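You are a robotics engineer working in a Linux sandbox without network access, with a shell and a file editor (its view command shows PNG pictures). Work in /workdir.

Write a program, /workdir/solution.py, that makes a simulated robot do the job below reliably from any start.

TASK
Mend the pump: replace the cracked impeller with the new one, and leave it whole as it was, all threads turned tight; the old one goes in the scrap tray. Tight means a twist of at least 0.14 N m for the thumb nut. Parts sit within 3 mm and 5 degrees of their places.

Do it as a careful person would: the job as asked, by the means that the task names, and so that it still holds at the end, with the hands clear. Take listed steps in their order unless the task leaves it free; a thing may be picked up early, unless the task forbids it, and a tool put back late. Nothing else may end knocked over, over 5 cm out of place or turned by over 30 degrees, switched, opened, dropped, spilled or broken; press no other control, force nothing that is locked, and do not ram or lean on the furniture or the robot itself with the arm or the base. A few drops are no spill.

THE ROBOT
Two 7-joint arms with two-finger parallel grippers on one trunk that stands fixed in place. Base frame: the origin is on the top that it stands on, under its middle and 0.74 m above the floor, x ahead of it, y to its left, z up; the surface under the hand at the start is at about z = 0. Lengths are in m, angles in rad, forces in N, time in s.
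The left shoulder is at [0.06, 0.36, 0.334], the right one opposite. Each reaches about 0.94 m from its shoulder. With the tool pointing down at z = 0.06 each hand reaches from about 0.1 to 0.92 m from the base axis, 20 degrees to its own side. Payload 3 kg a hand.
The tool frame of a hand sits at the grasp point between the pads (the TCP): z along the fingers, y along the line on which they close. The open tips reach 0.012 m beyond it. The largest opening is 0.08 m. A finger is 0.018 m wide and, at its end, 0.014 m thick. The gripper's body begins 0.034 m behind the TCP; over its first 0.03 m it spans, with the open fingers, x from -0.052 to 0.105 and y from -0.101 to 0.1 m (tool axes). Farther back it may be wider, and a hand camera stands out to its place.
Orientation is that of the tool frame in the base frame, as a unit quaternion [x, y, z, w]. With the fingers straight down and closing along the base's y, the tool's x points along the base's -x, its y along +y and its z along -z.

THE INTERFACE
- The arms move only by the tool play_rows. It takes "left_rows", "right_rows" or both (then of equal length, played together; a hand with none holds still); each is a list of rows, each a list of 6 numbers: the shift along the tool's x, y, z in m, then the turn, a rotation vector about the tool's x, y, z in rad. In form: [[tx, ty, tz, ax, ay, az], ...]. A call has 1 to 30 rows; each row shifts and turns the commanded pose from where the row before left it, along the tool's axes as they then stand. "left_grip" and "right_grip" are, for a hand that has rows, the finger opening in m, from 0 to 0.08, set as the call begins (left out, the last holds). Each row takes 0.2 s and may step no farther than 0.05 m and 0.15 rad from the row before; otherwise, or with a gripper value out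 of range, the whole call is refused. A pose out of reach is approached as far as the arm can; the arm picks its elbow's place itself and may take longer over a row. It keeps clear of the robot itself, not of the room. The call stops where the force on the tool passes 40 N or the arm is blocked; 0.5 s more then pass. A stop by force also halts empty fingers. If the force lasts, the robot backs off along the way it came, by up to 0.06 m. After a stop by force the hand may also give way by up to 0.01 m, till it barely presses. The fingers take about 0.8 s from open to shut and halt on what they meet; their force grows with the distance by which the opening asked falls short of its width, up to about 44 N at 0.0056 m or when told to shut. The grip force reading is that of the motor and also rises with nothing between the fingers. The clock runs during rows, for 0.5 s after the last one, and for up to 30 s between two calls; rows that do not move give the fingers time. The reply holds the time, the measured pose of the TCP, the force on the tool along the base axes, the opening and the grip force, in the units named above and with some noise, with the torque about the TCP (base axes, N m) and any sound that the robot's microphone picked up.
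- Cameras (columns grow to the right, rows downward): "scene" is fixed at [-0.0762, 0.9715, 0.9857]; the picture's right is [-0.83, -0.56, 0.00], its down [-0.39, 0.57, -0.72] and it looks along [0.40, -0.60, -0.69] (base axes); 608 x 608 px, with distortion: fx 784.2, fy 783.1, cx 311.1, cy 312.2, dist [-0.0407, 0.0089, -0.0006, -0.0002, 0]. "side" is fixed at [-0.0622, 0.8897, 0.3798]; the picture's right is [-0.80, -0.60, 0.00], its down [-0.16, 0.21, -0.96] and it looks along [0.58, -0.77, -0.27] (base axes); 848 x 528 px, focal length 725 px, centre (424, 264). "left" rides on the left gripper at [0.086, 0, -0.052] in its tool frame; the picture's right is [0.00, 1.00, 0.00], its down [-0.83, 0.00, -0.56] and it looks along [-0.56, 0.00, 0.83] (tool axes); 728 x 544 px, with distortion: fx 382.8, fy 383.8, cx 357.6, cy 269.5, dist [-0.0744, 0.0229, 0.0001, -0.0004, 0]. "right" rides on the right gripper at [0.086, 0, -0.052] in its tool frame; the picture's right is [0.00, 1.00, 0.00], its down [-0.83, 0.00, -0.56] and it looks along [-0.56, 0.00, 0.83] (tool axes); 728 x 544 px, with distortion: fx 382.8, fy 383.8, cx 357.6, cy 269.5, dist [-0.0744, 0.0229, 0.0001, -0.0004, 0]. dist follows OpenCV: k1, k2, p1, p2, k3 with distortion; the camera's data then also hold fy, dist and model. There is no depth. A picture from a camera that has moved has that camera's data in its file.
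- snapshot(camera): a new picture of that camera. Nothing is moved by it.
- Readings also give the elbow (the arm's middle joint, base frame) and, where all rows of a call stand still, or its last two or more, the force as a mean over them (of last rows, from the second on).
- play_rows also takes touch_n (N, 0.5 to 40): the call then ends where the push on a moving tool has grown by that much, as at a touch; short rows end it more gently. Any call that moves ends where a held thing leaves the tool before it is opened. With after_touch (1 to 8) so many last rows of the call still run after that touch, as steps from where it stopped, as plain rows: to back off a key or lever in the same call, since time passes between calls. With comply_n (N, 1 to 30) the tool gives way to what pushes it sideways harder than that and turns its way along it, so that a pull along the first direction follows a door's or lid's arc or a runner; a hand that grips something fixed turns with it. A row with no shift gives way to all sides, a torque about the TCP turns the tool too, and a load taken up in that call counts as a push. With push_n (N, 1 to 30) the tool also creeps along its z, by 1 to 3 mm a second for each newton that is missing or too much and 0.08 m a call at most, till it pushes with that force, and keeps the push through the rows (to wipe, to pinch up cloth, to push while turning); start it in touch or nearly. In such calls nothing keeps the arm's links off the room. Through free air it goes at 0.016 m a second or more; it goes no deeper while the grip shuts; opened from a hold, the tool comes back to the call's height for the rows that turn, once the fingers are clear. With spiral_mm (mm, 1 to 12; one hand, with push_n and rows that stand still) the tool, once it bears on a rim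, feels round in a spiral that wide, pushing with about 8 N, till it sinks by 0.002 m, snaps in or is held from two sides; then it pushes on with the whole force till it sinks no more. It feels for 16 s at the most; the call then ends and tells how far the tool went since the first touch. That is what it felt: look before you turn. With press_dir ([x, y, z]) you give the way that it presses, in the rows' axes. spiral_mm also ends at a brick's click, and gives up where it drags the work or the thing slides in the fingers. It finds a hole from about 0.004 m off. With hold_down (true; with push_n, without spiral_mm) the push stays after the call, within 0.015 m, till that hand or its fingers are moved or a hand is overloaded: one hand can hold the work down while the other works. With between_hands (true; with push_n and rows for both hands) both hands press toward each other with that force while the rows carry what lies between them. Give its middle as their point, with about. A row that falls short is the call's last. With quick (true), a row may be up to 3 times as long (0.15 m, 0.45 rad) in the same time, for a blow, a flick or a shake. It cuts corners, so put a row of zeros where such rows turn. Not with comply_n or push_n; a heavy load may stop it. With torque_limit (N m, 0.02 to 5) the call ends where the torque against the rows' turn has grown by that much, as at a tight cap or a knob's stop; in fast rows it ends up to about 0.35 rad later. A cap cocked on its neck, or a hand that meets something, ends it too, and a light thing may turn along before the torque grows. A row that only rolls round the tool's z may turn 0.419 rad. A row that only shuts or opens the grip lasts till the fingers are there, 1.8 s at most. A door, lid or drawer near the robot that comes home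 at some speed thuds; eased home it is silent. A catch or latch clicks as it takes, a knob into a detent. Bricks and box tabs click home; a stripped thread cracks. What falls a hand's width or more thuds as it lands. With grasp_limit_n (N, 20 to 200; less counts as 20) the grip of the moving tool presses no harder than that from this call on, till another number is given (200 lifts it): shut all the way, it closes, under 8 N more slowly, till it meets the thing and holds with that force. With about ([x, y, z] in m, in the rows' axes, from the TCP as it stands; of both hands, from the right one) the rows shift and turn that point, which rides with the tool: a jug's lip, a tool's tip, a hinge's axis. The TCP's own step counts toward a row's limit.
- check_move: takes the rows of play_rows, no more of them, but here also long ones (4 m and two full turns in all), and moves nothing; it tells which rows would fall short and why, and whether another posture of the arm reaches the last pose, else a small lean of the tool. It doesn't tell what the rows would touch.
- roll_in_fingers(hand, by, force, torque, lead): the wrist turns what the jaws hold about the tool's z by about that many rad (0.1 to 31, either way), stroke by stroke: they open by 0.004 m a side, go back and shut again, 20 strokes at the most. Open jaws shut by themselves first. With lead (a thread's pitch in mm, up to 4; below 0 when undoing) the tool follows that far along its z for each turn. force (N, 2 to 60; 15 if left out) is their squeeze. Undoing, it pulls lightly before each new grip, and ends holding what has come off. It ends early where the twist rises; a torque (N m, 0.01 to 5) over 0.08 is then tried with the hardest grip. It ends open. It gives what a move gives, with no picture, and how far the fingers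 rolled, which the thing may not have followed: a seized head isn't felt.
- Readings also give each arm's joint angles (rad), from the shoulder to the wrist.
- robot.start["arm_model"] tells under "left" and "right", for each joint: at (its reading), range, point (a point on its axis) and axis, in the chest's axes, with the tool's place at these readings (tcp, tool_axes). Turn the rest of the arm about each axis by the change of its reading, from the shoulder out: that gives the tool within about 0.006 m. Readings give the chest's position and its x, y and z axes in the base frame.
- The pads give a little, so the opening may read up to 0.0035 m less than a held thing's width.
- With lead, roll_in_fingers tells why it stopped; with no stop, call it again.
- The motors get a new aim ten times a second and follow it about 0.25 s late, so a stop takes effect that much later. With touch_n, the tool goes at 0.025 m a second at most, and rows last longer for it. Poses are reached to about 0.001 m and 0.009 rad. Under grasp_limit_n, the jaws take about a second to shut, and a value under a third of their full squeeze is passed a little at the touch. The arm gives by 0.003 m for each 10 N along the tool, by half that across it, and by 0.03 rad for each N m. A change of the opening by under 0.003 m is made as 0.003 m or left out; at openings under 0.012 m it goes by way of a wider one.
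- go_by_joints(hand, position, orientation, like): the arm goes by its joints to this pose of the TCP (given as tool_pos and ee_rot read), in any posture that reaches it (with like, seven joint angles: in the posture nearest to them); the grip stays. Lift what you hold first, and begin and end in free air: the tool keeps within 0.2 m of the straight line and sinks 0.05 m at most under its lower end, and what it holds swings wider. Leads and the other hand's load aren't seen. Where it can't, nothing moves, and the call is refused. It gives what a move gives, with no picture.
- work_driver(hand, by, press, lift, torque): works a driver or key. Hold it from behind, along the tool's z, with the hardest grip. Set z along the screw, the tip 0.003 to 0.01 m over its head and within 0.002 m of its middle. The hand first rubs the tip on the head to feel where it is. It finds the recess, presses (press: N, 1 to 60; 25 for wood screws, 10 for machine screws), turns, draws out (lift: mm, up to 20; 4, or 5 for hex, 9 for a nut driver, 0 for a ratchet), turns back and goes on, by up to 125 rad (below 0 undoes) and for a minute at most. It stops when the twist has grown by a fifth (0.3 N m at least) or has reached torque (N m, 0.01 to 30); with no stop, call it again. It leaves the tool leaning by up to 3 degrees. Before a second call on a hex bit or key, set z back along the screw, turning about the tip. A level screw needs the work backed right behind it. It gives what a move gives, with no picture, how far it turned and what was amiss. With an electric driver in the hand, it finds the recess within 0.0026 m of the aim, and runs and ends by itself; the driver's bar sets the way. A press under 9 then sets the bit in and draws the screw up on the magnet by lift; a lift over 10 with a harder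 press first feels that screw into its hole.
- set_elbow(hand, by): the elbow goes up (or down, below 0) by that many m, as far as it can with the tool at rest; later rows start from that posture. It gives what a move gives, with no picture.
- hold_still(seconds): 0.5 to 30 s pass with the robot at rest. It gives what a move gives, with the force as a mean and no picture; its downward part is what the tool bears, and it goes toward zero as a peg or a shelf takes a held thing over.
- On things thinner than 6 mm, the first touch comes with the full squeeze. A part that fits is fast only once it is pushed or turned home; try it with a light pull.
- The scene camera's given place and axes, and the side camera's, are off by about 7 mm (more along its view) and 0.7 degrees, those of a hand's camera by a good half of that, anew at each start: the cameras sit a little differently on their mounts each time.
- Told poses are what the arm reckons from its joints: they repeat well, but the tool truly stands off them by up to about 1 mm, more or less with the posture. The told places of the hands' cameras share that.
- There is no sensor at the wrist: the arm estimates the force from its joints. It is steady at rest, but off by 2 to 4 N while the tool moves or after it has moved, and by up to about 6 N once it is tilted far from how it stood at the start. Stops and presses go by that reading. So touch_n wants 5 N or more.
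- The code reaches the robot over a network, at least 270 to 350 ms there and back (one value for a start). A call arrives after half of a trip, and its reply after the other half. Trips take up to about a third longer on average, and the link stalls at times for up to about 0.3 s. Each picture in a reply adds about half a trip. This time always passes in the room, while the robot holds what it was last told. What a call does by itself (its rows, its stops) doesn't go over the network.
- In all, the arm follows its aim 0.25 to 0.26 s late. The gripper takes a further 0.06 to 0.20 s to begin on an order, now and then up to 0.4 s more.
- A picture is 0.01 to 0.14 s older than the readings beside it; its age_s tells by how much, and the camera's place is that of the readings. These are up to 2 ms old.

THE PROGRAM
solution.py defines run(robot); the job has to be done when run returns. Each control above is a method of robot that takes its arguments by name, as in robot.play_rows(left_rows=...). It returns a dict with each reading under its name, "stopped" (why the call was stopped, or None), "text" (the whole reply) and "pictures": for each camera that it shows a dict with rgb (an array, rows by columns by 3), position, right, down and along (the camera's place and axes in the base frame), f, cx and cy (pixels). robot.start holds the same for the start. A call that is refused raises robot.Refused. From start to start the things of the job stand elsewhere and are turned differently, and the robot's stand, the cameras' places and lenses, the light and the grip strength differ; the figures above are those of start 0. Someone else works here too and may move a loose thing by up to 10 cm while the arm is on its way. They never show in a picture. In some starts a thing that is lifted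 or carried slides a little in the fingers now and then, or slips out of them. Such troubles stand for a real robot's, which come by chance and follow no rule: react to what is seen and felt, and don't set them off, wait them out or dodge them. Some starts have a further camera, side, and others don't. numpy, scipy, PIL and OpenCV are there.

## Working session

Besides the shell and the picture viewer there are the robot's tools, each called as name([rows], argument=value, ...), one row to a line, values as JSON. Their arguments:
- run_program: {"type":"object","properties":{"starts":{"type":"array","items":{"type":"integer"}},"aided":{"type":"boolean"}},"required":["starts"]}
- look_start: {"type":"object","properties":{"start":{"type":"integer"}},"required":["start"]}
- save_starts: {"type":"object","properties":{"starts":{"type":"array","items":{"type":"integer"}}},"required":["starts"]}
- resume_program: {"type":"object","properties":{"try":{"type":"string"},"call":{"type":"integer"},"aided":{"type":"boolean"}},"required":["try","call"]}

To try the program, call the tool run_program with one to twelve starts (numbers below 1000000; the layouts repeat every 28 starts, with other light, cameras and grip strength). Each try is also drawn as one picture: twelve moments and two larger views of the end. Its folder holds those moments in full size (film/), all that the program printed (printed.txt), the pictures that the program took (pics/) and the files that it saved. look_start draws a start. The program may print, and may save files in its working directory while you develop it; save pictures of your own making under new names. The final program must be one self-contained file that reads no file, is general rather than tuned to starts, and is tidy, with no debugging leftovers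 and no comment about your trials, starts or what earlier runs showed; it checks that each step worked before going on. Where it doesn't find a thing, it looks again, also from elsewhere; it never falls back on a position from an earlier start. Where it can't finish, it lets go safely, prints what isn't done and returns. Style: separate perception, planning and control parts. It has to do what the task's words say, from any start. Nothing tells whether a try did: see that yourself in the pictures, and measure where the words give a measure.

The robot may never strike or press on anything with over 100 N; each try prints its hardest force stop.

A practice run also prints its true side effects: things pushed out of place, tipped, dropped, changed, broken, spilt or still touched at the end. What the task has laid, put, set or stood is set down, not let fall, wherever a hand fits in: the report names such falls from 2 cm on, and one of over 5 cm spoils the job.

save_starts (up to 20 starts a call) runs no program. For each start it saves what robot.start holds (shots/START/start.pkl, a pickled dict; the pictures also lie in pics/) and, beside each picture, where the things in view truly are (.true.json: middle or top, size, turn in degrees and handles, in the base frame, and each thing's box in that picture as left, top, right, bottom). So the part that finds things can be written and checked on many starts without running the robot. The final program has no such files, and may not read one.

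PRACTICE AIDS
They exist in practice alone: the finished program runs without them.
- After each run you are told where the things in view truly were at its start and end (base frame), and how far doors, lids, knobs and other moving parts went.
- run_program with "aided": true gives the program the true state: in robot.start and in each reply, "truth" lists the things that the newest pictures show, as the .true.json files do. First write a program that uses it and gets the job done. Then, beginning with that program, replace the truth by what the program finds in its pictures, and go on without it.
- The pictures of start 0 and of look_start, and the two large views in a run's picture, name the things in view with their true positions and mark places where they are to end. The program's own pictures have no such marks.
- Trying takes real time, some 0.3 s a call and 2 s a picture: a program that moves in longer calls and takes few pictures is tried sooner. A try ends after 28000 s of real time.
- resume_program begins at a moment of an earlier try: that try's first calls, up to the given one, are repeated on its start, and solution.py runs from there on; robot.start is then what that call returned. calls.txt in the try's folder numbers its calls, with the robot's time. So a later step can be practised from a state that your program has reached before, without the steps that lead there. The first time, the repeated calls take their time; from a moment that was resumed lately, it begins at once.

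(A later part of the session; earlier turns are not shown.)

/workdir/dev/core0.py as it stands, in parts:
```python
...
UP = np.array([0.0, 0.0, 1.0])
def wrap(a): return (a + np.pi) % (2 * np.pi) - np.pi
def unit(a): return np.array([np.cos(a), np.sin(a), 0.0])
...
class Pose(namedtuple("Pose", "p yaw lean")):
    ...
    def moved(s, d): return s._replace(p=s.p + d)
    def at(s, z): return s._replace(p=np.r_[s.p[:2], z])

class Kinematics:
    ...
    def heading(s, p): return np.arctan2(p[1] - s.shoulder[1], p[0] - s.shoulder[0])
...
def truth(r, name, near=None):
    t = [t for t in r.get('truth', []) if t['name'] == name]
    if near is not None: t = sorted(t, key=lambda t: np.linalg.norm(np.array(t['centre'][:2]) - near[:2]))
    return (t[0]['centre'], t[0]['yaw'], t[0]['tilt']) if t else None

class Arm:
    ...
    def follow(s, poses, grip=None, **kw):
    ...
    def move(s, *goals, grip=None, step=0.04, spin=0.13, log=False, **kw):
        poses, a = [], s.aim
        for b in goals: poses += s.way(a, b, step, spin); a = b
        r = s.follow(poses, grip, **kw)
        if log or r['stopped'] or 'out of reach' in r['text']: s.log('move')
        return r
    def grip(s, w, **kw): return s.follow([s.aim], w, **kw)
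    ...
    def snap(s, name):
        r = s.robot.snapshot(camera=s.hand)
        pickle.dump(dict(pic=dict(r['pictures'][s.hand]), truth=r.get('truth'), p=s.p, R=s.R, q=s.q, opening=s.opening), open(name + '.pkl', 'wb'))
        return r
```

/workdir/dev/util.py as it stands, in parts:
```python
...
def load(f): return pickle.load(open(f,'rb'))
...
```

```bash
cd /workdir; cat src/10_head.py src/20_camera.py src/30_pump.py
```

```text
"""Mend the drain pump: open it, swap the cracked impeller for the new one, and close it tight."""
from collections import namedtuple

import cv2
import numpy as np

# ======================================================================================================================
# The parts (m, rad). Heights on the pump count from the table, others from the foot of the part.
# ======================================================================================================================

PLATE_SIZE, PLATE_TOP = np.array([0.19, 0.14]), 0.010
STUD_CIRCLE, STUD_TOP = 0.046, 0.093
STUD_ANGLES = np.radians([90, 210, 330])            # from the outlet's direction
HOUSING_SEAT, HOUSING_HEIGHT = 0.054, 0.054
INLET_BORE, INLET_RIM, LID_RADIUS, LID_EDGE = 0.013, 0.0155, 0.0335, 0.0305
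NUT_SEAT, NUT_HEIGHT, NUT_RADIUS, NUT_BORE = 0.084, 0.014, 0.0096, 0.0032
TRAY_SIZE, TRAY_FLOOR, TRAY_RIM = np.array([0.15, 0.12]), 0.004, 0.020

UP = np.array([0.0, 0.0, 1.0])


def wrap(angle, period=2 * np.pi):
    return (angle + period / 2) % period - period / 2


def level(angle):
    """The level unit vector (or vectors) of that bearing."""
    return np.stack([np.cos(angle), np.sin(angle), np.zeros_like(angle, dtype=float)], -1)


def rotation(vector):
    return cv2.Rodrigues(np.asarray(vector, float))[0]


def rotation_vector(matrix):
    return cv2.Rodrigues(matrix)[0].ravel()


def apart(a, b):
    """The distance seen from above."""
    return np.linalg.norm((np.asarray(a) - b)[..., :2], axis=-1)


class Place(namedtuple("Place", "p yaw")):
    """Where an upright thing stands: the middle of its foot, and how it is turned."""

    def point(self, local):
        return self.p + np.asarray(local, float) @ rotation(UP * self.yaw).T

    def local(self, point):
        return (point - self.p) @ rotation(UP * self.yaw)


# ======================================================================================================================
# Perception
# ======================================================================================================================

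class View:
    """One picture of a hand camera, with the geometry that ties it to the base frame."""

    def __init__(self, picture, mount=np.zeros(6), gains=np.ones(3)):
        u, _, vt = np.linalg.svd(np.array([picture["right"], picture["down"], picture["along"]], float).T)
        self.told_position, self.told_axes = np.array(picture["position"], float), u @ vt
        self.focal = np.array([picture["f"], picture.get("fy", picture["f"])], float)
        self.centre = np.array([picture["cx"], picture["cy"]], float)
        self.distortion = np.array(picture.get("dist", np.zeros(5)), float)
        self.rgb = cv2.GaussianBlur(np.asarray(picture["rgb"], np.float32), (0, 0), 0.7)
        self.balance(gains)
        self.remount(mount)

    def remount(self, mount):
        """Correct the told camera pose by a shift and a turn in the camera's own axes."""
        self.position = self.told_position + self.told_axes @ mount[:3]
        self.axes = self.told_axes @ rotation(mount[3:])

    def balance(self, gains):
        """Make the cue pictures, with the camera's colour cast taken out."""
        r, g, b = np.moveaxis(self.rgb * gains.astype(np.float32), 2, 0)
        smooth_r, smooth_g, smooth_b = (cv2.GaussianBlur(c, (0, 0), 0.8) + 6 for c in (r, g, b))
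        red, blue = np.log(smooth_r / smooth_g), np.log(smooth_b / smooth_g)
        masks = {
            "wood": (red > 0.09) & (red < 0.42) & (blue < -0.10) & (blue > -0.55) & (red + blue < 0.14),
            "teal": (red < -0.045) & (blue > -0.13) & (blue < 0.16),
            "blue": (blue > 0.2) & (red < 0.0),
            "red": (red + blue > 0.24) & (red > 0.2),
            "yellow": (blue < -0.5) & (red + blue < -0.35),
            "grey": (np.abs(red) < 0.12) & (blue > -0.2) & (blue < 0.12),
        }
        self.cues = {name: mask.astype(np.float32) for name, mask in masks.items()}
        self.cues["light"] = np.log((r + g + b) / 3 + 12)
        self.cues["greenish"] = (g - r) / (g + r + 24) * 2
        self.cues["seen"] = np.ones_like(r)

    def project(self, points):
        local = (points - self.position) @ self.axes
        depth = np.maximum(local[..., 2], 1e-3)
        x, y = np.clip(local[..., 0] / depth, -3, 3), np.clip(local[..., 1] / depth, -3, 3)
        k1, k2, p1, p2, k3 = self.distortion
        r2 = x * x + y * y
        near = np.minimum(r2, 2.0)
        gain = 1 + near * (k1 + near * (k2 + near * k3))
        return np.stack([x * gain + 2 * p1 * x * y + p2 * (r2 + 2 * x * x),
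                         y * gain + 2 * p2 * x * y + p1 * (r2 + 2 * y * y)], -1) * self.focal + self.centre

    def sample(self, cue, pixels):
        """The cue's values at a two-dimensional array of pixels; zero outside the picture."""
        pixels = pixels.astype(np.float32)
        return cv2.remap(self.cues[cue], pixels[..., 0], pixels[..., 1], cv2.INTER_LINEAR)

    def at(self, cue, points):
        return self.sample(cue, self.project(points).reshape(1, -1, 2)).reshape(points.shape[:-1])


# A piece of outline: points on it, the same points a little farther out, the cue that steps there, the sign of that
# step going outward (0 for either), and the colour that has to lie outside, if any.
Edge = namedtuple("Edge", "points outward cue sign beyond", defaults=[None])
Fit = namedtuple("Fit", "values support")


def circle(centre, radius, angles):
    return centre + radius * level(angles)


def round_edge(centre, radius, cue, sign, count=48):
    angles = np.linspace(0, 2 * np.pi, count, endpoint=False)
    return Edge(circle(centre, radius, angles), circle(centre, radius + 1e-3, angles), cue, sign)


def trace(view, edge, reach):
    """Look for the step along each normal. Returns where it lies, the normals, and which ones were found."""
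    pixels = view.project(edge.points)
    outward = view.project(edge.outward) - pixels
    tangent = view.project(edge.points + np.cross(UP, edge.outward - edge.points)) - pixels
    normals = tangent[:, ::-1] * [1, -1] / (np.linalg.norm(tangent, axis=1, keepdims=True) + 1e-9)
    normals *= np.sign((normals * outward).sum(1, keepdims=True))
    offsets = np.arange(-reach - 1.0, reach + 1.01, 0.25)
    line = pixels[:, None] + normals[:, None] * offsets[:, None]
    profile = view.sample(edge.cue, line)
    step, offsets = profile[:, 6:] - profile[:, :-6], offsets[3:-3]
    step = np.abs(step) if edge.sign == 0 else step * edge.sign
    peaks = (step[:, 1:-1] >= step[:, :-2]) & (step[:, 1:-1] > step[:, 2:])
    best = (step[:, 1:-1] * peaks * np.exp(-(offsets[1:-1] / reach) ** 2)).argmax(1) + 1
    rows = np.arange(len(best))
    before, peak, after = step[rows, best - 1], step[rows, best], step[rows, best + 1]
    shift = offsets[best] + 0.125 * (before - after) / np.minimum(before - 2 * peak + after, -1e-6)
    found = peaks[rows, best - 1] & (peak > 0.04) & (view.sample("seen", line).min(1) > 0.99)
    pixels = pixels + normals * np.where(found, shift, 0)[:, None]
    if edge.beyond:
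        found &= view.sample(edge.beyond, (pixels + 4 * normals)[None])[0] > 0.5
    return pixels, normals, found


def fit_outline(views, outline, start, spread, reaches=(6, 4, 3, 2, 2)):
    """Fit values so that outline(values, view) lies on the edges in the views; spread is how far off they may be."""
    values, support = np.array(start, float), 0.0
    for reach in reaches:
        traces = [[trace(view, edge, reach) for edge in outline(values, view)] for view in views]

        def misses(trial):
            return np.concatenate([((view.project(edge.points) - pixels) * normals).sum(1)[found]
                                   for view, traced in zip(views, traces)
                                   for edge, (pixels, normals, found) in zip(outline(trial, view), traced)])

        miss = misses(values)
        slopes = np.stack([(misses(values + nudge) - miss) / 1e-5 for nudge in np.eye(len(values)) * 1e-5], 1)
        change = np.zeros(len(values))
        for scale in np.array([1, 0.5, 0.25, 0.2, 0.2]) * reach:
            weighted = slopes.T / (1 + ((miss + slopes @ change) / scale) ** 2) ** 2 / 4
            change = np.linalg.solve(weighted @ slopes + np.diag(spread ** -2.0),
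                                     -weighted @ miss - (values - start) / spread ** 2)
        values += change
        support = (np.abs(misses(values)) < 0.8).sum() / sum(len(t[2]) for traced in traces for t in traced)
    return Fit(values, support)


class Grid:
    """A level map of the table, onto which views are laid."""

    def __init__(self, low, high, cell):
        self.cell = cell
        xs, ys = np.arange(low[0], high[0], cell), np.arange(low[1], high[1], cell)
        self.points = np.stack([*np.meshgrid(xs, ys, indexing="ij"), np.zeros((len(xs), len(ys)))], -1)

    @classmethod
    def around(cls, centre, half, cell):
        return cls(centre[:2] - half, centre[:2] + half, cell)

    def lay(self, views, cues, height):
        """Maps of the cues in a level plane; each cell is taken from the nearest view that sees it."""
        maps, nearest = np.zeros((len(cues), *self.points.shape[:2]), np.float32), np.inf
        for view in views:
            pixels = view.project(self.points + UP * height)
            distance = np.where(view.sample("seen", pixels) > 0.99, apart(self.points, view.position), np.inf)
            maps = np.where(distance < nearest, [view.sample(cue, pixels) for cue in cues], maps)
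            nearest = np.minimum(nearest, distance)
        return maps

    def match(self, terms, yaws, half, allowed=True):
        """The place where a pattern fits best, and its score. A term is a map and a stencil, which is a function of
        x and y in the thing's frame; it scores the map's mean under the stencil."""
        span = np.arange(-int(half / self.cell), int(half / self.cell) + 1) * self.cell
        x, y = np.meshgrid(span, span, indexing="ij")
        best = (None, -np.inf)
        for yaw in yaws:
            score = 0.0
            for image, stencil in terms:
                kernel = stencil(x * np.cos(yaw) + y * np.sin(yaw), y * np.cos(yaw) - x * np.sin(yaw))
                score = score + cv2.filter2D(image, -1, np.float32(kernel / kernel.sum()),
                                             borderType=cv2.BORDER_CONSTANT)
            score = np.where(allowed, score, -np.inf)
            cell = np.unravel_index(score.argmax(), score.shape)
            if score[cell] > best[1]:
                best = (Place(self.points[cell].copy(), float(yaw)), float(score[cell]))
        return best


def band(size, inner, outer):
    """The stencil of a strip along a rectangle's border, from inner to outer (outward counts as positive)."""
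    def stencil(x, y):
        outside = np.maximum(np.abs(x) - size[0] / 2, np.abs(y) - size[1] / 2)
        return (outside >= inner) & (outside <= outer)
    return stencil


def ring(inner, outer, centres=((0.0, 0.0),)):
    """The stencil of rings about the given centres."""
    def stencil(x, y):
        distance = np.min([np.hypot(x - c[0], y - c[1]) for c in centres], 0)
        return (distance >= inner) & (distance <= outer)
    return stencil


def colour_gains(view):
    """Channel gains that give the table, which fills most of an overview, its usual hue."""
    rgb = view.rgb[::4, ::4].reshape(-1, 3) + 6
    hues = np.log(rgb[:, [0, 2]] / rgb[:, [1]])
    usual = table = np.array([0.23, -0.27])
    for width in (0.18, 0.14, 0.1, 0.1, 0.07, 0.07):
        table = np.median(hues[np.linalg.norm(hues - table, axis=1) < width], 0)
    return np.exp(np.insert(usual - table, 1, 0.0))


def plate_edges(pump, view):
    """The jig plate's silhouette: its lower edge on the sides that face the camera, else its upper edge."""
    eye, edges = pump.local(view.position), []
    for axis, sign in ((0, 1), (0, -1), (1, 1), (1, -1)):
        local = np.zeros((24, 3))
        local[:, axis] = sign * PLATE_SIZE[axis] / 2
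        local[:, 1 - axis] = np.linspace(-0.44, 0.44, 24) * PLATE_SIZE[1 - axis]
        local[:, 2] = 0.0 if sign * eye[axis] > PLATE_SIZE[axis] / 2 else PLATE_TOP
        edges.append(Edge(pump.point(local), pump.point(local + np.eye(3)[axis] * sign * 1e-3), "greenish", -1, "wood"))
    return edges


def housing_edges(foot):
    top = foot + UP * HOUSING_HEIGHT
    return [round_edge(top, INLET_BORE, "light", 1, 64), round_edge(top, INLET_RIM, "light", -1, 32),
            round_edge(foot + UP * LID_EDGE, LID_RADIUS, "light", -1, 32)]


def stud(pump, number):
    """The foot, on the table, of a stud's axis."""
    return pump.point(STUD_CIRCLE * level(STUD_ANGLES[number]))


def on_table(values):
    return Place(np.array([values[0], values[1], 0.0]), values[2])


def search_rectangle(views, colour, size, height, near, within):
    """The rough place of a coloured rectangle on the table, or None."""
    place, yaws = Place(near, 0.0), np.radians(np.arange(0, 180, 5))
    for half, cell in ((within, 0.005), (0.012, 0.0015)):
        grid = Grid.around(place.p, half + 0.14, cell)
        own, wood = grid.lay(views, (colour, "wood"), height)
        terms = [(own - wood, band(size, -0.018, -0.001)), (wood - own, band(size, 0.001, 0.016)),
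                 (-wood, band(size, -1, 0))]
        place, score = grid.match(terms, yaws, 0.14, apart(grid.points, place.p) < half)
        yaws = place.yaw + np.radians(np.arange(-4, 4.1, 1))
    return place if score > 0.9 else None


def search_pump(views, near, within):
    """The rough place of the pump, or None. Its yellow coil tells which way round it stands."""
    plate = search_rectangle(views, "teal", PLATE_SIZE, PLATE_TOP / 2, near, within)
    if plate is None:
        return None
    coil = np.stack(np.meshgrid([-0.05, -0.04], np.linspace(-0.025, 0.025, 6), [0.02, 0.03, 0.04]), -1)
    return max((plate, plate._replace(yaw=plate.yaw + np.pi)),
               key=lambda pump: sum(view.at("yellow", pump.point(coil)).mean() for view in views))


def calibrate(views, pump):
    """Fit the camera's mount and the closed pump's place to views from several sides."""
    def outline(values, view, whole):
        view.remount(values[3:])
        place = on_table(values)
        edges = plate_edges(place, view)
        if whole:
            edges += housing_edges(place.p + UP * HOUSING_SEAT)
            edges += [round_edge(stud(place, n) + UP * (NUT_SEAT + NUT_HEIGHT), NUT_BORE, "light", 1, 16)
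                      for n in range(3)]
        return edges

    spread = np.r_[0.01, 0.01, 0.05, np.full(3, 0.004), np.full(3, 0.008)]
    fit = fit_outline(views, lambda v, view: outline(v, view, False), np.r_[pump.p[:2], pump.yaw, np.zeros(6)],
                      spread, (24, 16, 8, 4))
    fit = fit_outline(views, lambda v, view: outline(v, view, True), fit.values, spread, (8, 5, 3, 2, 2))
    return on_table(fit.values), fit.values[3:], fit.support
```

```bash
cd /workdir; cat dev/core0.py; cat dev/util.py dev/layouts.py dev/show.py dev/mont.py
```

```text
import numpy as np, cv2, pickle, time
from collections import namedtuple
from scipy.spatial.transform import Rotation as Rot
np.set_printoptions(precision=4, suppress=True, linewidth=200)
UP = np.array([0.0, 0.0, 1.0])

def wrap(a): return (a + np.pi) % (2 * np.pi) - np.pi
def unit(a): return np.array([np.cos(a), np.sin(a), 0.0])
def turn(v): return cv2.Rodrigues(np.asarray(v, float))[0]

class Pose(namedtuple("Pose", "p yaw lean")):
    @property
    def axes(s): return turn(UP * s.yaw) @ np.diag([-1.0, 1.0, -1.0]) @ turn([0, s.lean, 0])
    def moved(s, d): return s._replace(p=s.p + d)
    def at(s, z): return s._replace(p=np.r_[s.p[:2], z])

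class Kinematics:
    def __init__(s, start, hand):
        m = start["arm_model"][hand]; c = np.array(start["chest position"])
        s.at = np.array(m["at"]); s.range = np.array(m["range"]); s.points = np.array(m["point"]) + c
        s.axes = np.array(m["axis"]); s.axes /= np.linalg.norm(s.axes, axis=1)[:, None]
        s.tcp = np.array(m["tcp"]) + c; s.tool = np.array(m["tool_axes"]).T
        s.shoulder = s.points[0]; s.side = -np.sign(s.shoulder[1])
    def forward(s, q):
        R, t, P, A = np.eye(3), np.zeros(3), [], []
        for point, axis, angle in zip(s.points, s.axes, q - s.at):
            P.append(R @ point + t); A.append(R @ axis)
            step = turn(axis * angle)
            t, R = t + R @ (point - step @ point), R @ step
        return R @ s.tcp + t, R @ s.tool, np.array(P), np.array(A)
    def heading(s, p): return np.arctan2(p[1] - s.shoulder[1], p[0] - s.shoulder[0])
    def solve(s, pose):
        h = s.heading(pose.p)
        q = np.array([s.side * h, 0.2, 0, 2.3, 0, 0.7, s.side * (h - pose.yaw)])
        goal = pose.axes; free = [0, 1, 3, 4, 5, 6]
        for _ in range(30):
            p, R, P, A = s.forward(q)
            e = np.r_[pose.p - p, 0.3 * cv2.Rodrigues(goal @ R.T)[0].ravel()]
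            if np.linalg.norm(e) < 3e-4: return q
            J = np.vstack([np.cross(A, p - P).T, 0.3 * A.T])[:, free]
            d = np.linalg.solve(J.T @ J + 1e-4 * np.eye(6), J.T @ e)
            q[free] += d * min(1, 0.5 / np.abs(d).max())
        return None
    def margin(s, pose):
        q = s.solve(pose)
        if q is None: return -1
        m = np.minimum(q - s.range[:, 0], s.range[:, 1] - q); m[3] = min(4 * (s.range[3, 1] - q[3]), q[3] - 0.7)
        return m.min()

def extra(r):
    return ' | '.join(l for l in r['text'].split('\n') if not l.startswith(('left_', 'right_', 'chest', 'time_s', 'truth', 'left joints', 'right joints')))
def truth(r, name, near=None):
    t = [t for t in r.get('truth', []) if t['name'] == name]
    if near is not None: t = sorted(t, key=lambda t: np.linalg.norm(np.array(t['centre'][:2]) - near[:2]))
    return (t[0]['centre'], t[0]['yaw'], t[0]['tilt']) if t else None

class Arm:
    def __init__(s, robot, hand, start=None):
        s.robot, s.hand = robot, hand
        s.kin = Kinematics(start or robot.start, hand)
        s.aim = Pose(np.zeros(3), 0.0, 0.0)
        s.take(robot.start); s.resync()
    def resync(s):
        s.cp, s.cR = s.p.copy(), s.R.copy()
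        yaw = np.arctan2(-s.R[0, 1], s.R[1, 1]); guess = s.kin.heading(s.p) - s.kin.side * s.q[6]
        yaw = guess + wrap(yaw - guess)
        s.aim = Pose(s.p.copy(), yaw, np.arctan2(s.R[2, 0], -s.R[2, 2]))
    def take(s, r):
        s.r = r
        s.p = np.array(r[s.hand + '_tool_pos'], float)
        s.R = Rot.from_quat(r[s.hand + '_ee_rot']).as_matrix()
        s.opening = r[s.hand + '_opening']
        s.force = np.array(r[s.hand + '_contact_force']); s.moment = np.array(r[s.hand + '_moment'])
        s.q = np.array(r[s.hand + '_joint angles'])
        return r
    def way(s, a, b, step, spin):
        sh = s.kin.shoulder * [1, 1, 0]
        ha, hb = s.kin.heading(a.p), s.kin.heading(b.p)
        ra, rb = np.linalg.norm((a.p - sh)[:2]), np.linalg.norm((b.p - sh)[:2])
        length = np.linalg.norm([rb - ra, max(ra, rb) * (hb - ha), b.p[2] - a.p[2]])
        n = max(1, int(np.ceil(max(length / step, np.hypot(b.yaw - a.yaw, b.lean - a.lean) / spin))))
        return [Pose(sh + (ra + (rb - ra) * t) * unit(ha + (hb - ha) * t) + UP * (a.p[2] + (b.p[2] - a.p[2]) * t),
                     a.yaw + (b.yaw - a.yaw) * t, a.lean + (b.lean - a.lean) * t) for t in np.arange(1, n + 1) / n]
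    def follow(s, poses, grip=None, **kw):
        for i in range(0, len(poses), 30):
            rows, p, R = [], s.cp, s.cR
            for w in poses[i:i + 30]:
                rows.append(np.round(np.r_[R.T @ (w.p - p), cv2.Rodrigues(R.T @ w.axes)[0].ravel()], 7).tolist()); p, R = w.p, w.axes
            a = {s.hand + '_rows': rows}
            if grip is not None: a[s.hand + '_grip'] = grip
            r = s.take(s.robot.play_rows(**a, **kw))
            s.cp, s.cR, s.aim = p, R, w
            if r['stopped'] or 'out of reach' in r['text'] or 'push_n' in kw or 'comply_n' in kw:
                s.resync(); break
        return r
    def move(s, *goals, grip=None, step=0.04, spin=0.13, log=False, **kw):
        poses, a = [], s.aim
        for b in goals: poses += s.way(a, b, step, spin); a = b
        r = s.follow(poses, grip, **kw)
        if log or r['stopped'] or 'out of reach' in r['text']: s.log('move')
        return r
    def grip(s, w, **kw): return s.follow([s.aim], w, **kw)
    def log(s, tag=''):
        print(s.hand[0], tag, s.p, 'yaw %.2f' % s.aim.yaw, 'e', np.round((s.p - s.cp) * 1e3, 1), 'F', s.force, 'M', s.moment, 'op', s.opening, s.r[s.hand + '_grasp_force'], 't', s.r['time_s'], extra(s.r))
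    def snap(s, name):
        r = s.robot.snapshot(camera=s.hand)
        pickle.dump(dict(pic=dict(r['pictures'][s.hand]), truth=r.get('truth'), p=s.p, R=s.R, q=s.q, opening=s.opening), open(name + '.pkl', 'wb'))
        return r
import pickle,glob,time,sys
for f in sorted(glob.glob('/workdir/src/[1-4]*.py')): exec(open(f).read())
np.set_printoptions(precision=4,suppress=True,linewidth=200)
def load(f): return pickle.load(open(f,'rb'))
def tr(d,name):
    return [(t['centre'],t['yaw']) for t in d['truth'] if t['name']==name]
def draw(view,edges,k=2,col=(255,0,0)):
    im=cv2.resize(np.clip(view.rgb,0,255).astype(np.uint8),None,fx=k,fy=k,interpolation=cv2.INTER_CUBIC)
    for e in edges:
        P=e.points if hasattr(e,'points') else e
        for u in view.project(P): cv2.circle(im,tuple(int(a) for a in np.round((u+0.5)*k-0.5)),1,col,-1)
    return im
def save(im): cv2.imwrite('/workdir/pics/a.png',np.ascontiguousarray(im[:,:,::-1]))
import json,glob,numpy as np
def layout(s):
    th={}
    for f in sorted(glob.glob(f'/workdir/shots/{s%28}/pics/*.true.json')):
        for t in json.load(open(f))['things']:
            if 'centre' in t: th[t['name']]=(np.array(t['centre']),t.get('yaw'))
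            if t['name']=='scrap': th.setdefault('scrap tray',(np.array(t['top']),t['yaw']))
    return th
if __name__=='__main__':
  for s in range(28):
    th=layout(s); o=f'{s:2d} '
    for n in ['pump jig','new impeller','scrap tray']:
        if n in th:
            c=th[n][0]; o+='| %s (%.2f,%5.2f) L %.3f R %.3f '%(n[:4],c[0],c[1],np.hypot(c[0]-.06,c[1]-.36),np.hypot(c[0]-.06,c[1]+.36))
    print(o,'| leaf foot %.2f'%(th['pump leaflet'][0][0]-0.0965))
import sys,pickle,numpy as np,cv2
sc=float(sys.argv[1]); nc=int(sys.argv[2]); ims=[]
for f in sys.argv[3:]:
    im=pickle.load(open(f,'rb'))['pic']['rgb'] if f.endswith('pkl') else cv2.imread(f)[:,:,::-1]
    ims.append(cv2.resize(np.ascontiguousarray(im[::-1,::-1,::-1]),None,fx=sc,fy=sc,interpolation=cv2.INTER_AREA))
while len(ims)%nc: ims.append(ims[0]*0)
cv2.imwrite('pics/a.png',np.vstack([np.hstack(ims[i:i+nc]) for i in range(0,len(ims),nc)]))
import sys,glob
from PIL import Image
run=sorted(glob.glob('runs/*'))[-1] if sys.argv[1]=='last' else glob.glob(f'runs/{sys.argv[1]}*')[0]
fs=[f for f in sorted(glob.glob(run+'/pics/*.png')) if '/000_' not in f]
idx=eval(sys.argv[2]) if len(sys.argv)>2 else range(len(fs))
sc=float(sys.argv[3]) if len(sys.argv)>3 else 1
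nc=int(sys.argv[4]) if len(sys.argv)>4 else 2
fs=[fs[i] for i in idx]
print(run,[f.split('/')[-1] for f in fs])
w,h=int(728*sc),int(544*sc)
W=Image.new('RGB',(w*min(nc,len(fs)),h*((len(fs)+nc-1)//nc)))
for i,f in enumerate(fs):
    im=Image.open(f)
    if 'left' in f or 'right' in f: im=im.rotate(180)
    im.thumbnail((w,h))
    W.paste(im,((i%nc)*w,(i//nc)*h))
W.save('pics/a.png')
```

View /workdir/start0/pics/000_scene.png

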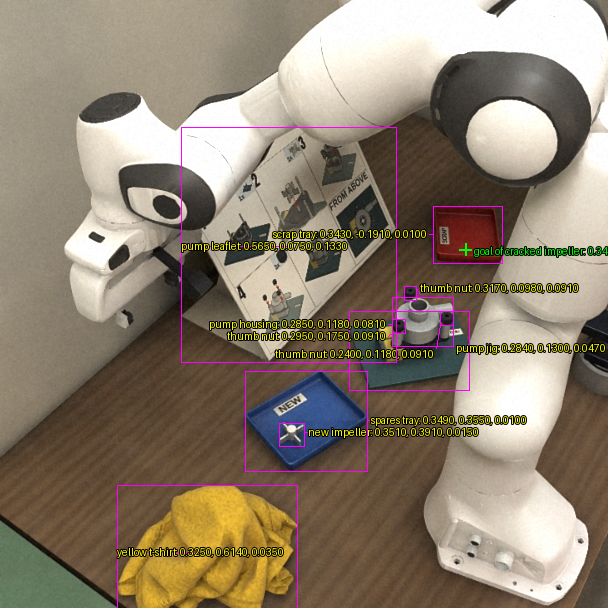

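```bash
cd /workdir; python dev/layouts.py; cat solution.py | sed -n 105,200p; ls runs/010_start17; python - <<'E'
import json
print(json.dumps(json.load(open('shots/0/pics/000_scene.true.json'))['things'],indent=None)[:4000])
E
```

```text
 0 | pump (0.28, 0.13) L 0.321 R 0.539 | new  (0.35, 0.39) L 0.293 R 0.805 | scra (0.34,-0.19) L 0.619 R 0.330  | leaf foot 0.47
 1 | pump (0.26,-0.05) L 0.461 R 0.369 | new  (0.40, 0.24) L 0.357 R 0.685 | scra (0.39,-0.32) L 0.757 R 0.330  | leaf foot 0.52
 2 | pump (0.23, 0.07) L 0.333 R 0.466 | new  (0.28, 0.40) L 0.229 R 0.795 | scra (0.30,-0.14) L 0.552 R 0.325  | leaf foot 0.41
 3 | pump (0.40, 0.10) L 0.426 R 0.575 | new  (0.38, 0.40) L 0.318 R 0.820 | scra (0.38,-0.18) L 0.630 R 0.365  | leaf foot 0.52
 4 | pump (0.22, 0.06) L 0.339 R 0.448 | new  (0.29, 0.38) L 0.233 R 0.777 | scra (0.26,-0.17) L 0.570 R 0.270  | leaf foot 0.40
 5 | pump (0.22,-0.03) L 0.420 R 0.365 | new  (0.26, 0.23) L 0.240 R 0.626 | scra (0.27,-0.28) L 0.678 R 0.227  | leaf foot 0.41
 6 | pump (0.20,-0.03) L 0.412 R 0.360 | new  (0.40, 0.26) L 0.357 R 0.709 | scra (0.30,-0.29) L 0.698 R 0.251  | leaf foot 0.46
 7 | pump (0.21,-0.08) L 0.466 R 0.313 | new  (0.39, 0.27) L 0.343 R 0.714 | scra (0.44,-0.35) L 0.805 R 0.384  | leaf foot 0.51
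 8 | pump (0.30, 0.07) L 0.377 R 0.491 | new  (0.36, 0.37) L 0.305 R 0.791 | scra (0.36,-0.21) L 0.645 R 0.337  | leaf foot 0.50
 9 | pump (0.26,-0.04) L 0.446 R 0.374 | new  (0.42, 0.30) L 0.367 R 0.757 | scra (0.39,-0.30) L 0.734 R 0.334  | leaf foot 0.49
10 | pump (0.23,-0.01) L 0.402 R 0.393 | new  (0.35, 0.34) L 0.293 R 0.758 | scra (0.29,-0.23) L 0.639 R 0.264  | leaf foot 0.46
11 | pump (0.20, 0.07) L 0.320 R 0.451 | new  (0.28, 0.42) L 0.226 R 0.809 | scra (0.33,-0.19) L 0.611 R 0.317  | leaf foot 0.40
12 | pump (0.19, 0.02) L 0.364 R 0.400 | new  (0.29, 0.32) L 0.229 R 0.718 | scra (0.27,-0.27) L 0.668 R 0.226  | leaf foot 0.40
13 | pump (0.20,-0.01) L 0.395 R 0.378 | new  (0.38, 0.22) L 0.354 R 0.663 | scra (0.40,-0.29) L 0.731 R 0.347  | leaf foot 0.52
14 | pump (0.21, 0.11) L 0.294 R 0.495 | new  (0.28, 0.40) L 0.223 R 0.790 | scra (0.30,-0.15) L 0.567 R 0.316  | leaf foot 0.40
15 | pump (0.21, 0.07) L 0.329 R 0.455 | new  (0.34, 0.33) L 0.287 R 0.742 | scra (0.32,-0.22) L 0.640 R 0.294  | leaf foot 0.45
16 | pump (0.22,-0.03) L 0.425 R 0.366 | new  (0.42, 0.29) L 0.368 R 0.740 | scra (0.40,-0.24) L 0.684 R 0.358  | leaf foot 0.53
17 | pump (0.17,-0.14) L 0.513 R 0.248 | new  (0.26, 0.19) L 0.263 R 0.587 | scra (0.35,-0.34) L 0.755 R 0.290  | leaf foot 0.42
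18 | pump (0.17,-0.10) L 0.468 R 0.284 | new  (0.33, 0.28) L 0.278 R 0.689 | scra (0.40,-0.31) L 0.751 R 0.347  | leaf foot 0.46
19 | pump (0.32,-0.07) L 0.500 R 0.394 | new  (0.41, 0.20) L 0.382 R 0.656 | scra (0.40,-0.39) L 0.819 R 0.340  | leaf foot 0.52
20 | pump (0.32, 0.07) L 0.390 R 0.498 | new  (0.39, 0.35) L 0.332 R 0.783 | scra (0.35,-0.20) L 0.631 R 0.331  | leaf foot 0.51
21 | pump (0.29, 0.04) L 0.390 R 0.464 | new  (0.37, 0.31) L 0.313 R 0.734 | scra (0.38,-0.22) L 0.663 R 0.347  | leaf foot 0.53
22 | pump (0.22, 0.05) L 0.350 R 0.441 | new  (0.33, 0.32) L 0.275 R 0.727 | scra (0.35,-0.20) L 0.627 R 0.329  | leaf foot 0.47
23 | pump (0.31, 0.02) L 0.423 R 0.455 | new  (0.35, 0.30) L 0.299 R 0.719 | scra (0.32,-0.31) L 0.722 R 0.267  | leaf foot 0.45
24 | pump (0.16,-0.07) L 0.440 R 0.307 | new  (0.27, 0.23) L 0.244 R 0.628 | scra (0.29,-0.34) L 0.737 R 0.235  | leaf foot 0.42
25 | pump (0.34, 0.10) L 0.381 R 0.544 | new  (0.38, 0.35) L 0.324 R 0.785 | scra (0.34,-0.19) L 0.615 R 0.331  | leaf foot 0.51
26 | pump (0.18, 0.09) L 0.298 R 0.460 | new  (0.32, 0.37) L 0.255 R 0.773 | scra (0.25,-0.23) L 0.617 R 0.231  | leaf foot 0.41
27 | pump (0.23, 0.02) L 0.382 R 0.417 | new  (0.36, 0.28) L 0.308 R 0.707 | scra (0.35,-0.30) L 0.723 R 0.294  | leaf foot 0.47
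    def snap(s, name):
        r = s.robot.snapshot(camera=s.hand)
        pickle.dump(dict(pic=dict(r['pictures'][s.hand]), truth=r.get('truth'), p=s.p, R=s.R, q=s.q, opening=s.opening), open(name + '.pkl', 'wb'))
        return r

def run(robot):
    t0 = time.time()
    L, R = Arm(robot, 'left'), Arm(robot, 'right')
    sl, sr = Pose(np.array([0.39, 0.21, 0.33]), 0.0, 0.5), Pose(np.array([0.39, -0.19, 0.33]), 0.0, 0.5)
    order = [(R, sr), (L, sl)] if L.p[1] > 0.3 else [(L, sl), (R, sr)]
    for A, p in order: A.move(A.aim.at(0.33), p)
    th = {}
    for A in (L, R):
        for t in A.snap('survey_' + A.hand)['truth']: th[t['name']] = t
    print('elbow', R.r['right_elbow'])
    c = np.array(th['pump jig']['centre']) * [1, 1, 0]
    R.move(Pose(np.array([0.46, min(c[1] - 0.36, -0.2), 0.33]), 0.0, 0.0))
    h = L.kin.heading(c)
    for k, (dy, lean, z, off) in enumerate([(0, 0.5, 0.22, 0.05), (0.9, 0.0, 0.14, 0.045), (-0.8, 0, 0.14, 0.045), (-2.5, 0, 0.14, 0.02)]):
        p = Pose(c + off * unit(h + dy) + UP * z, h + dy, lean)
        if L.kin.margin(p) > 0.1: L.move(p); L.snap(f'cal_left{k}')
        else: print('skip', k)
    L.move(L.aim.at(0.2))
    def imp(r):
        t = truth(r, 'new impeller'); return t
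    c = np.array(th['new impeller']['centre']) * [1, 1, 0]
    for rep in range(3):
        h = L.kin.heading(c)
        L.move(Pose(c + 0.03 * unit(h) + UP * 0.12, h, 0.5), grip=0.03)
        t = imp(L.snap(f'imp{rep}a')); print('seen', t)
        if t is None: return
        c = np.array(t[0]) * [1, 1, 0]; h = L.kin.heading(c)
        yaw = h + wrap(4 * (np.radians(t[1]) - h)) / 4
        g = Pose(c + UP * 0.0285, yaw, 0.45); print('margin', L.kin.margin(g), L.kin.margin(g.at(0.06)))
        L.move(g.at(0.055)); t = imp(L.snap(f'imp{rep}b')); print('near', t)
        if np.linalg.norm(np.array(t[0][:2]) - c[:2]) > 0.002: c = np.array(t[0]) * [1, 1, 0]; continue
        L.move(g, step=0.008); L.grip(0.0); L.log('grip'); print(imp(L.r), L.q)
        L.move(g.at(0.06), step=0.01); print('lift', imp(L.r), L.opening)
        if rep == 0: L.snap('held')
        for k in range(2):
            L.move(Pose(np.array([0.36, 0.2, 0.14]), -0.5, 0.45)); print('far', np.array(imp(L.r)[0]) - L.p if imp(L.r) else None, imp(L.r), L.opening, extra(L.r))
            L.move(g.at(0.06)); print('back', np.array(imp(L.r)[0]) - L.p if imp(L.r) else None, imp(L.r), L.opening, extra(L.r))
        L.move(g.moved(UP * 0.0005), step=0.006); L.grip(0.03); L.move(g.at(0.07), step=0.02); print('set', imp(L.r))
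    print('real', time.time() - t0)
cal_left0.pkl
cal_left1.pkl
cal_left2.pkl
cal_left3.pkl
calls.txt
film
film.png
imp0a.pkl
imp0b.pkl
imp1a.pkl
imp1b.pkl
imp2a.pkl
imp2b.pkl
pics
printed.txt
solution.py
survey_left.pkl
survey_right.pkl
[{"name": "pump jig", "centre": [0.284, 0.13, 0.047], "size": [0.19, 0.14, 0.093], "yaw": -134.0, "tilt": 0, "foot_top_z": [0.0, 0.093], "box": [349, 311, 469, 390]}, {"name": "pump housing", "centre": [0.285, 0.118, 0.081], "size": [0.112, 0.089, 0.054], "yaw": -134.0, "tilt": 0, "foot_top_z": [0.054, 0.108], "box": [392, 297, 453, 346]}, {"name": "new impeller", "centre": [0.351, 0.391, 0.015], "size": [0.044, 0.044, 0.021], "yaw": -109.0, "tilt": 0, "foot_top_z": [0.004, 0.025], "box": [279, 423, 304, 446]}, {"name": "thumb nut", "centre": [0.317, 0.098, 0.091], "size": [0.02, 0.019, 0.014], "yaw": -134.0, "tilt": 0, "foot_top_z": [0.084, 0.098], "box": [404, 286, 416, 300]}, {"name": "thumb nut", "centre": [0.295, 0.175, 0.091], "size": [0.02, 0.019, 0.014], "yaw": -134.0, "tilt": 0, "foot_top_z": [0.084, 0.098], "box": [392, 319, 405, 333]}, {"name": "thumb nut", "centre": [0.24, 0.118, 0.091], "size": [0.02, 0.019, 0.014], "yaw": -134.0, "tilt": 0, "foot_top_z": [0.084, 0.098], "box": [440, 311, 453, 325]}, {"name": "scrap", "top": [0.343, -0.191, 0.004], "size": [0.144, 0.114], "yaw": -61.0}, {"name": "pump leaflet", "centre": [0.565, 0.075, 0.133], "size": [0.42, 0.193, 0.265], "yaw": -90.0, "tilt": 0, "foot_top_z": [0.0, 0.265], "box": [181, 127, 396, 362]}, {"name": "spares tray", "centre": [0.349, 0.355, 0.01], "size": [0.15, 0.12, 0.02], "yaw": -109.0, "tilt": 0, "foot_top_z": [0.0, 0.02], "box": [245, 371, 367, 471]}, {"name": "yellow t-shirt", "centre": [0.325, 0.614, 0.035], "corners": [[0.225, 0.641, 0.006], [0.262, 0.511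, 0.007], [0.41, 0.575, 0.01], [0.393, 0.722, 0.004]], "top_z": 0.128, "own_corners": [[0.33, 0.694, 0.002], [0.348, 0.618, 0.001], [0.227, 0.597, 0.001], [0.398, 0.674, 0.003]], "lies_open": 0.17, "neck": [0.272, 0.522, 0.002], "box": [117, 485, 297, 618]}, {"name": "scrap tray", "centre": [0.343, -0.191, 0.01], "size": [0.15, 0.12, 0.02], "yaw": -61.0, "tilt": 0, "foot_top_z": [0.0, 0.02], "box": [433, 206, 502, 263]}]
```

```bash
cd /workdir; cat >> dev/core0.py <<'E'

def roll(A, yaw, grip, dz=0.0, rate=0.4, **kw):
    a = A.aim.moved(UP * dz); n = int(np.ceil(abs(yaw - a.yaw) / rate))
    return A.follow([a, a] + [a._replace(yaw=a.yaw + (yaw - a.yaw) * (i + 1) / n) for i in range(n)], grip, **kw)

def nut_yaw(A, c, bearing):
    mid = A.kin.heading(c) + A.kin.side * 0.785
    return mid + wrap(2 * (bearing - mid)) / 2

def stud_xy(pump, yaw, n):
    b = yaw + np.radians(90 + 120 * n)
    return np.r_[pump[:2], 0] + 0.046 * unit(b), b
E
cat > dev/x1.py <<'E'

def run(robot):
    L, R = Arm(robot, 'left'), Arm(robot, 'right')
    R.move(Pose(np.array([0.3, 0.08, 0.25]), 1.0, 0.0))
    r = R.snap('first')
    for n in range(3):
        c, yaw, _ = truth(r, 'pump jig'); s, b = stud_xy(c, np.radians(yaw), n)
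        y0 = nut_yaw(R, s, b)
        R.move(Pose(s + UP * 0.135, y0, 0), grip=0.028); r = R.snap(f'nut{n}_above')
        R.move(Pose(s + UP * 0.099, y0, 0), step=0.01)
        for k in range(30):
            roll(R, y0 - 0.85, 0.028); roll(R, y0 + 0.85, 0.0, dz=0.00025)
            if k >= 21:
                base = R.aim; z0 = R.p[2]; R.move(base.moved(UP * 0.0025), base.moved(UP * 0.0025)); lag = R.aim.p[2] - R.p[2]
                print(k, 'lag', lag, R.force)
                if lag < 0.0011: break
                R.move(base)
        R.move(R.aim.at(0.135), step=0.008); R.snap(f'nut{n}_held'); print('held', truth(R.r, 'thumb nut', R.p), R.p)
        park = np.array([0.30 + 0.045 * n, -0.06, 0]); h = R.kin.heading(park)
        R.move(Pose(park + UP * 0.135, h, 0), Pose(park + UP * 0.03, h, 0)); R.snap(f'nut{n}_over_table')
        R.move(R.aim.at(0.008), step=0.004, touch_n=5, log=True); R.grip(0.03); R.move(R.aim.at(0.05), step=0.02); R.snap(f'nut{n}_parked')
        print('parked', truth(R.r, 'thumb nut', R.p))
        R.move(R.aim.at(0.15), Pose(np.array([0.3, 0.08, 0.2]), 1.0, 0.0)); r = R.snap(f'after{n}')
    print(truth(r, 'pump jig'), truth(r, 'pump housing'))
E
cat dev/core0.py dev/x1.py > solution.py
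```

```text
(no output)
```

run_program(starts=[0], aided=true)

```text
start 0: the program ran to its end; ended at 541 s after 247 calls; force stops 0; side effects: none; picture: runs/011_start0/film.png
truly, at the start (base frame, m): pump jig middle [0.284, 0.13, 0.047], turned -134.0 degrees; pump housing middle [0.285, 0.118, 0.081], turned -134.0 degrees; new impeller middle [0.351, 0.391, 0.015], turned -109.0 degrees; thumb nut middle [0.317, 0.098, 0.091], turned -134.0 degrees; thumb nut middle [0.295, 0.175, 0.091], turned -134.0 degrees; thumb nut middle [0.24, 0.118, 0.091], turned -134.0 degrees; scrap top [0.343, -0.191, 0.004], turned -61.0 degrees; pump leaflet middle [0.565, 0.075, 0.133], turned -90.0 degrees; spares tray middle [0.349, 0.355, 0.01], turned -109.0 degrees; yellow t-shirt middle [0.325, 0.614, 0.035], its own corners (two of the hem, then the upper outer ends) [[0.33, 0.694, 0.002], [0.348, 0.618, 0.001], [0.227, 0.597, 0.001], [0.398, 0.674, 0.003]], the middle of its top edge [0.272, 0.522, 0.002], 17% lying open; scrap tray middle [0.343, -0.191, 0.01], turned -61.0 degrees
truly, at the end (base frame, m): pump jig middle [0.284, 0.13, 0.047], turned -135.0 degrees; pump housing middle [0.285, 0.117, 0.081], turned -134.0 degrees; new impeller middle [0.351, 0.391, 0.015], turned -109.0 degrees; thumb nut middle [0.299, -0.06, 0.007], turned 153.0 degrees; thumb nut middle [0.346, -0.06, 0.007], turned -144.0 degrees; thumb nut middle [0.39, -0.058, 0.007], turned 105.0 degrees; scrap top [0.343, -0.191, 0.004], turned -61.0 degrees; pump leaflet middle [0.565, 0.075, 0.133], turned -90.0 degrees; spares tray middle [0.349, 0.355, 0.01], turned -109.0 degrees; scrap tray middle [0.343, -0.191, 0.01], turned -61.0 degrees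; yellow t-shirt middle [0.325, 0.614, 0.035], its own corners (two of the hem, then the upper outer ends) [[0.33, 0.694, 0.002], [0.348, 0.618, 0.001], [0.227, 0.597, 0.001], [0.398, 0.674, 0.003]], the middle of its top edge [0.272, 0.522, 0.002], 17% lying open
21 lag 0.0039000000000000146 [-2.  -0.6 -6.8]
22 lag 0.0023500000000000187 [-1.7 -0.7 -1.3]
23 lag 0.0014000000000000123 [-0.7 -0.1 -1.1]
24 lag 0.0024500000000000077 [ 0.3  0.8 -0.1]
25 lag 0.0015000000000000152 [-0.6  1.4 -1. ]
26 lag 0.0016500000000000126 [-0.9  2.3 -0.9]
27 lag 0.0022000000000000075 [ 1.1  0.5 -0.7]
28 lag 0.0025500000000000106 [ 3.3 -1.1 -1.7]
29 lag 0.0024000000000000132 [ 1.5  1.6 -2.3]
held ([0.317, 0.098, 0.125], -74.0, 1) [0.3169 0.0975 0.1325]
r move [ 0.299  -0.0604  0.0145] yaw 0.90 e [0. 0. 0.] F [0.9 1.  2.7] M [-0.11  0.12  0.06] op 0.0185 44.5 t 195.1 stopped in row 6 (right hand): the force on the tool changed by as much as was asked; the commanded pose now lies on the row's line, as far along as the tool got
parked ([0.299, -0.06, 0.007], 153.0, 0)
21 lag 0.003400000000000014 [-1.9 -0.5 -6.5]
22 lag 0.0014500000000000068 [-0.3  0.9 -1.1]
23 lag 0.00180000000000001 [-0.7  1.4 -1. ]
24 lag 0.0016500000000000126 [ 1.   0.3 -1.9]
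25 lag 0.0015000000000000152 [-1.  1. -2.]
26 lag 0.0014500000000000068 [-0.3  0.1 -1.8]
27 lag 0.0015000000000000152 [-0.5  0.3 -2.4]
28 lag 0.0019500000000000073 [ 1.2 -0.1 -0.2]
29 lag 0.0014000000000000123 [-0.1  1.2 -2.9]
held ([0.297, 0.175, 0.126], -65.0, 0) [0.2969 0.175  0.1331]
r move [ 0.3462 -0.0599  0.0144] yaw 0.81 e [0. 0. 0.] F [ 0.6  0.4 -1.5] M [-0.08  0.08  0.08] op 0.0181 44.2 t 382.7 stopped in row 6 (right hand): the force on the tool changed by as much as was asked; the commanded pose now lies on the row's line, as far along as the tool got
parked ([0.346, -0.06, 0.007], -144.0, 0)
21 lag 0.0030000000000000165 [-4.  -1.  -7.1]
22 lag 0.00015000000000001124 [ 1.6 -1.9 -2.6]
held ([0.24, 0.118, 0.127], -50.0, 0) [0.2407 0.118  0.1342]
r move [ 0.3901 -0.0591  0.0142] yaw 0.74 e [0. 0. 0.] F [ 0.5 -0.4  0.3] M [0.1  0.07 0.13] op 0.0181 44.0 t 534.7 stopped in row 6 (right hand): the force on the tool changed by as much as was asked; the commanded pose now lies on the row's line, as far along as the tool got
parked ([0.39, -0.058, 0.007], 105.0, 0)
([0.284, 0.13, 0.047], -135.0, 0) ([0.285, 0.117, 0.081], -134.0, 0)
```

```bash
cd /workdir; sed -n '44,82p' runs/011_start0/calls.txt | cut -c1-220; tail -3 runs/011_start0/calls.txt; python dev/show.py 0.6 3 runs/011_start0/nut0_{above,held,over_table,parked}.pkl runs/011_start0/after{0,2}.pkl
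```

```text
44 110.8 s play_rows
45 113.3 s play_rows
46 116.3 s play_rows
47 118.7 s play_rows
48 121.1 s play_rows
49 123.5 s play_rows
50 124.7 s play_rows
51 125.7 s play_rows
52 128.6 s play_rows
53 131.1 s play_rows
54 132.2 s play_rows
55 133.3 s play_rows
56 136.1 s play_rows
57 138.7 s play_rows
58 139.9 s play_rows
59 140.9 s play_rows
60 143.9 s play_rows
61 146.3 s play_rows
62 147.6 s play_rows
63 148.6 s play_rows
64 151.0 s play_rows
65 153.5 s play_rows
66 154.7 s play_rows
67 155.8 s play_rows
68 158.2 s play_rows
69 160.8 s play_rows
70 162.1 s play_rows
71 163.1 s play_rows
72 165.5 s play_rows
73 168.1 s play_rows
74 169.3 s play_rows
75 170.3 s play_rows
76 172.8 s play_rows
77 175.6 s play_rows
78 176.8 s play_rows
79 177.9 s play_rows
80 180.8 s play_rows
81 183.2 s play_rows
82 184.4 s play_rows
245 537.6 s snapshot
246 540.2 s play_rows
247 540.6 s snapshot
```

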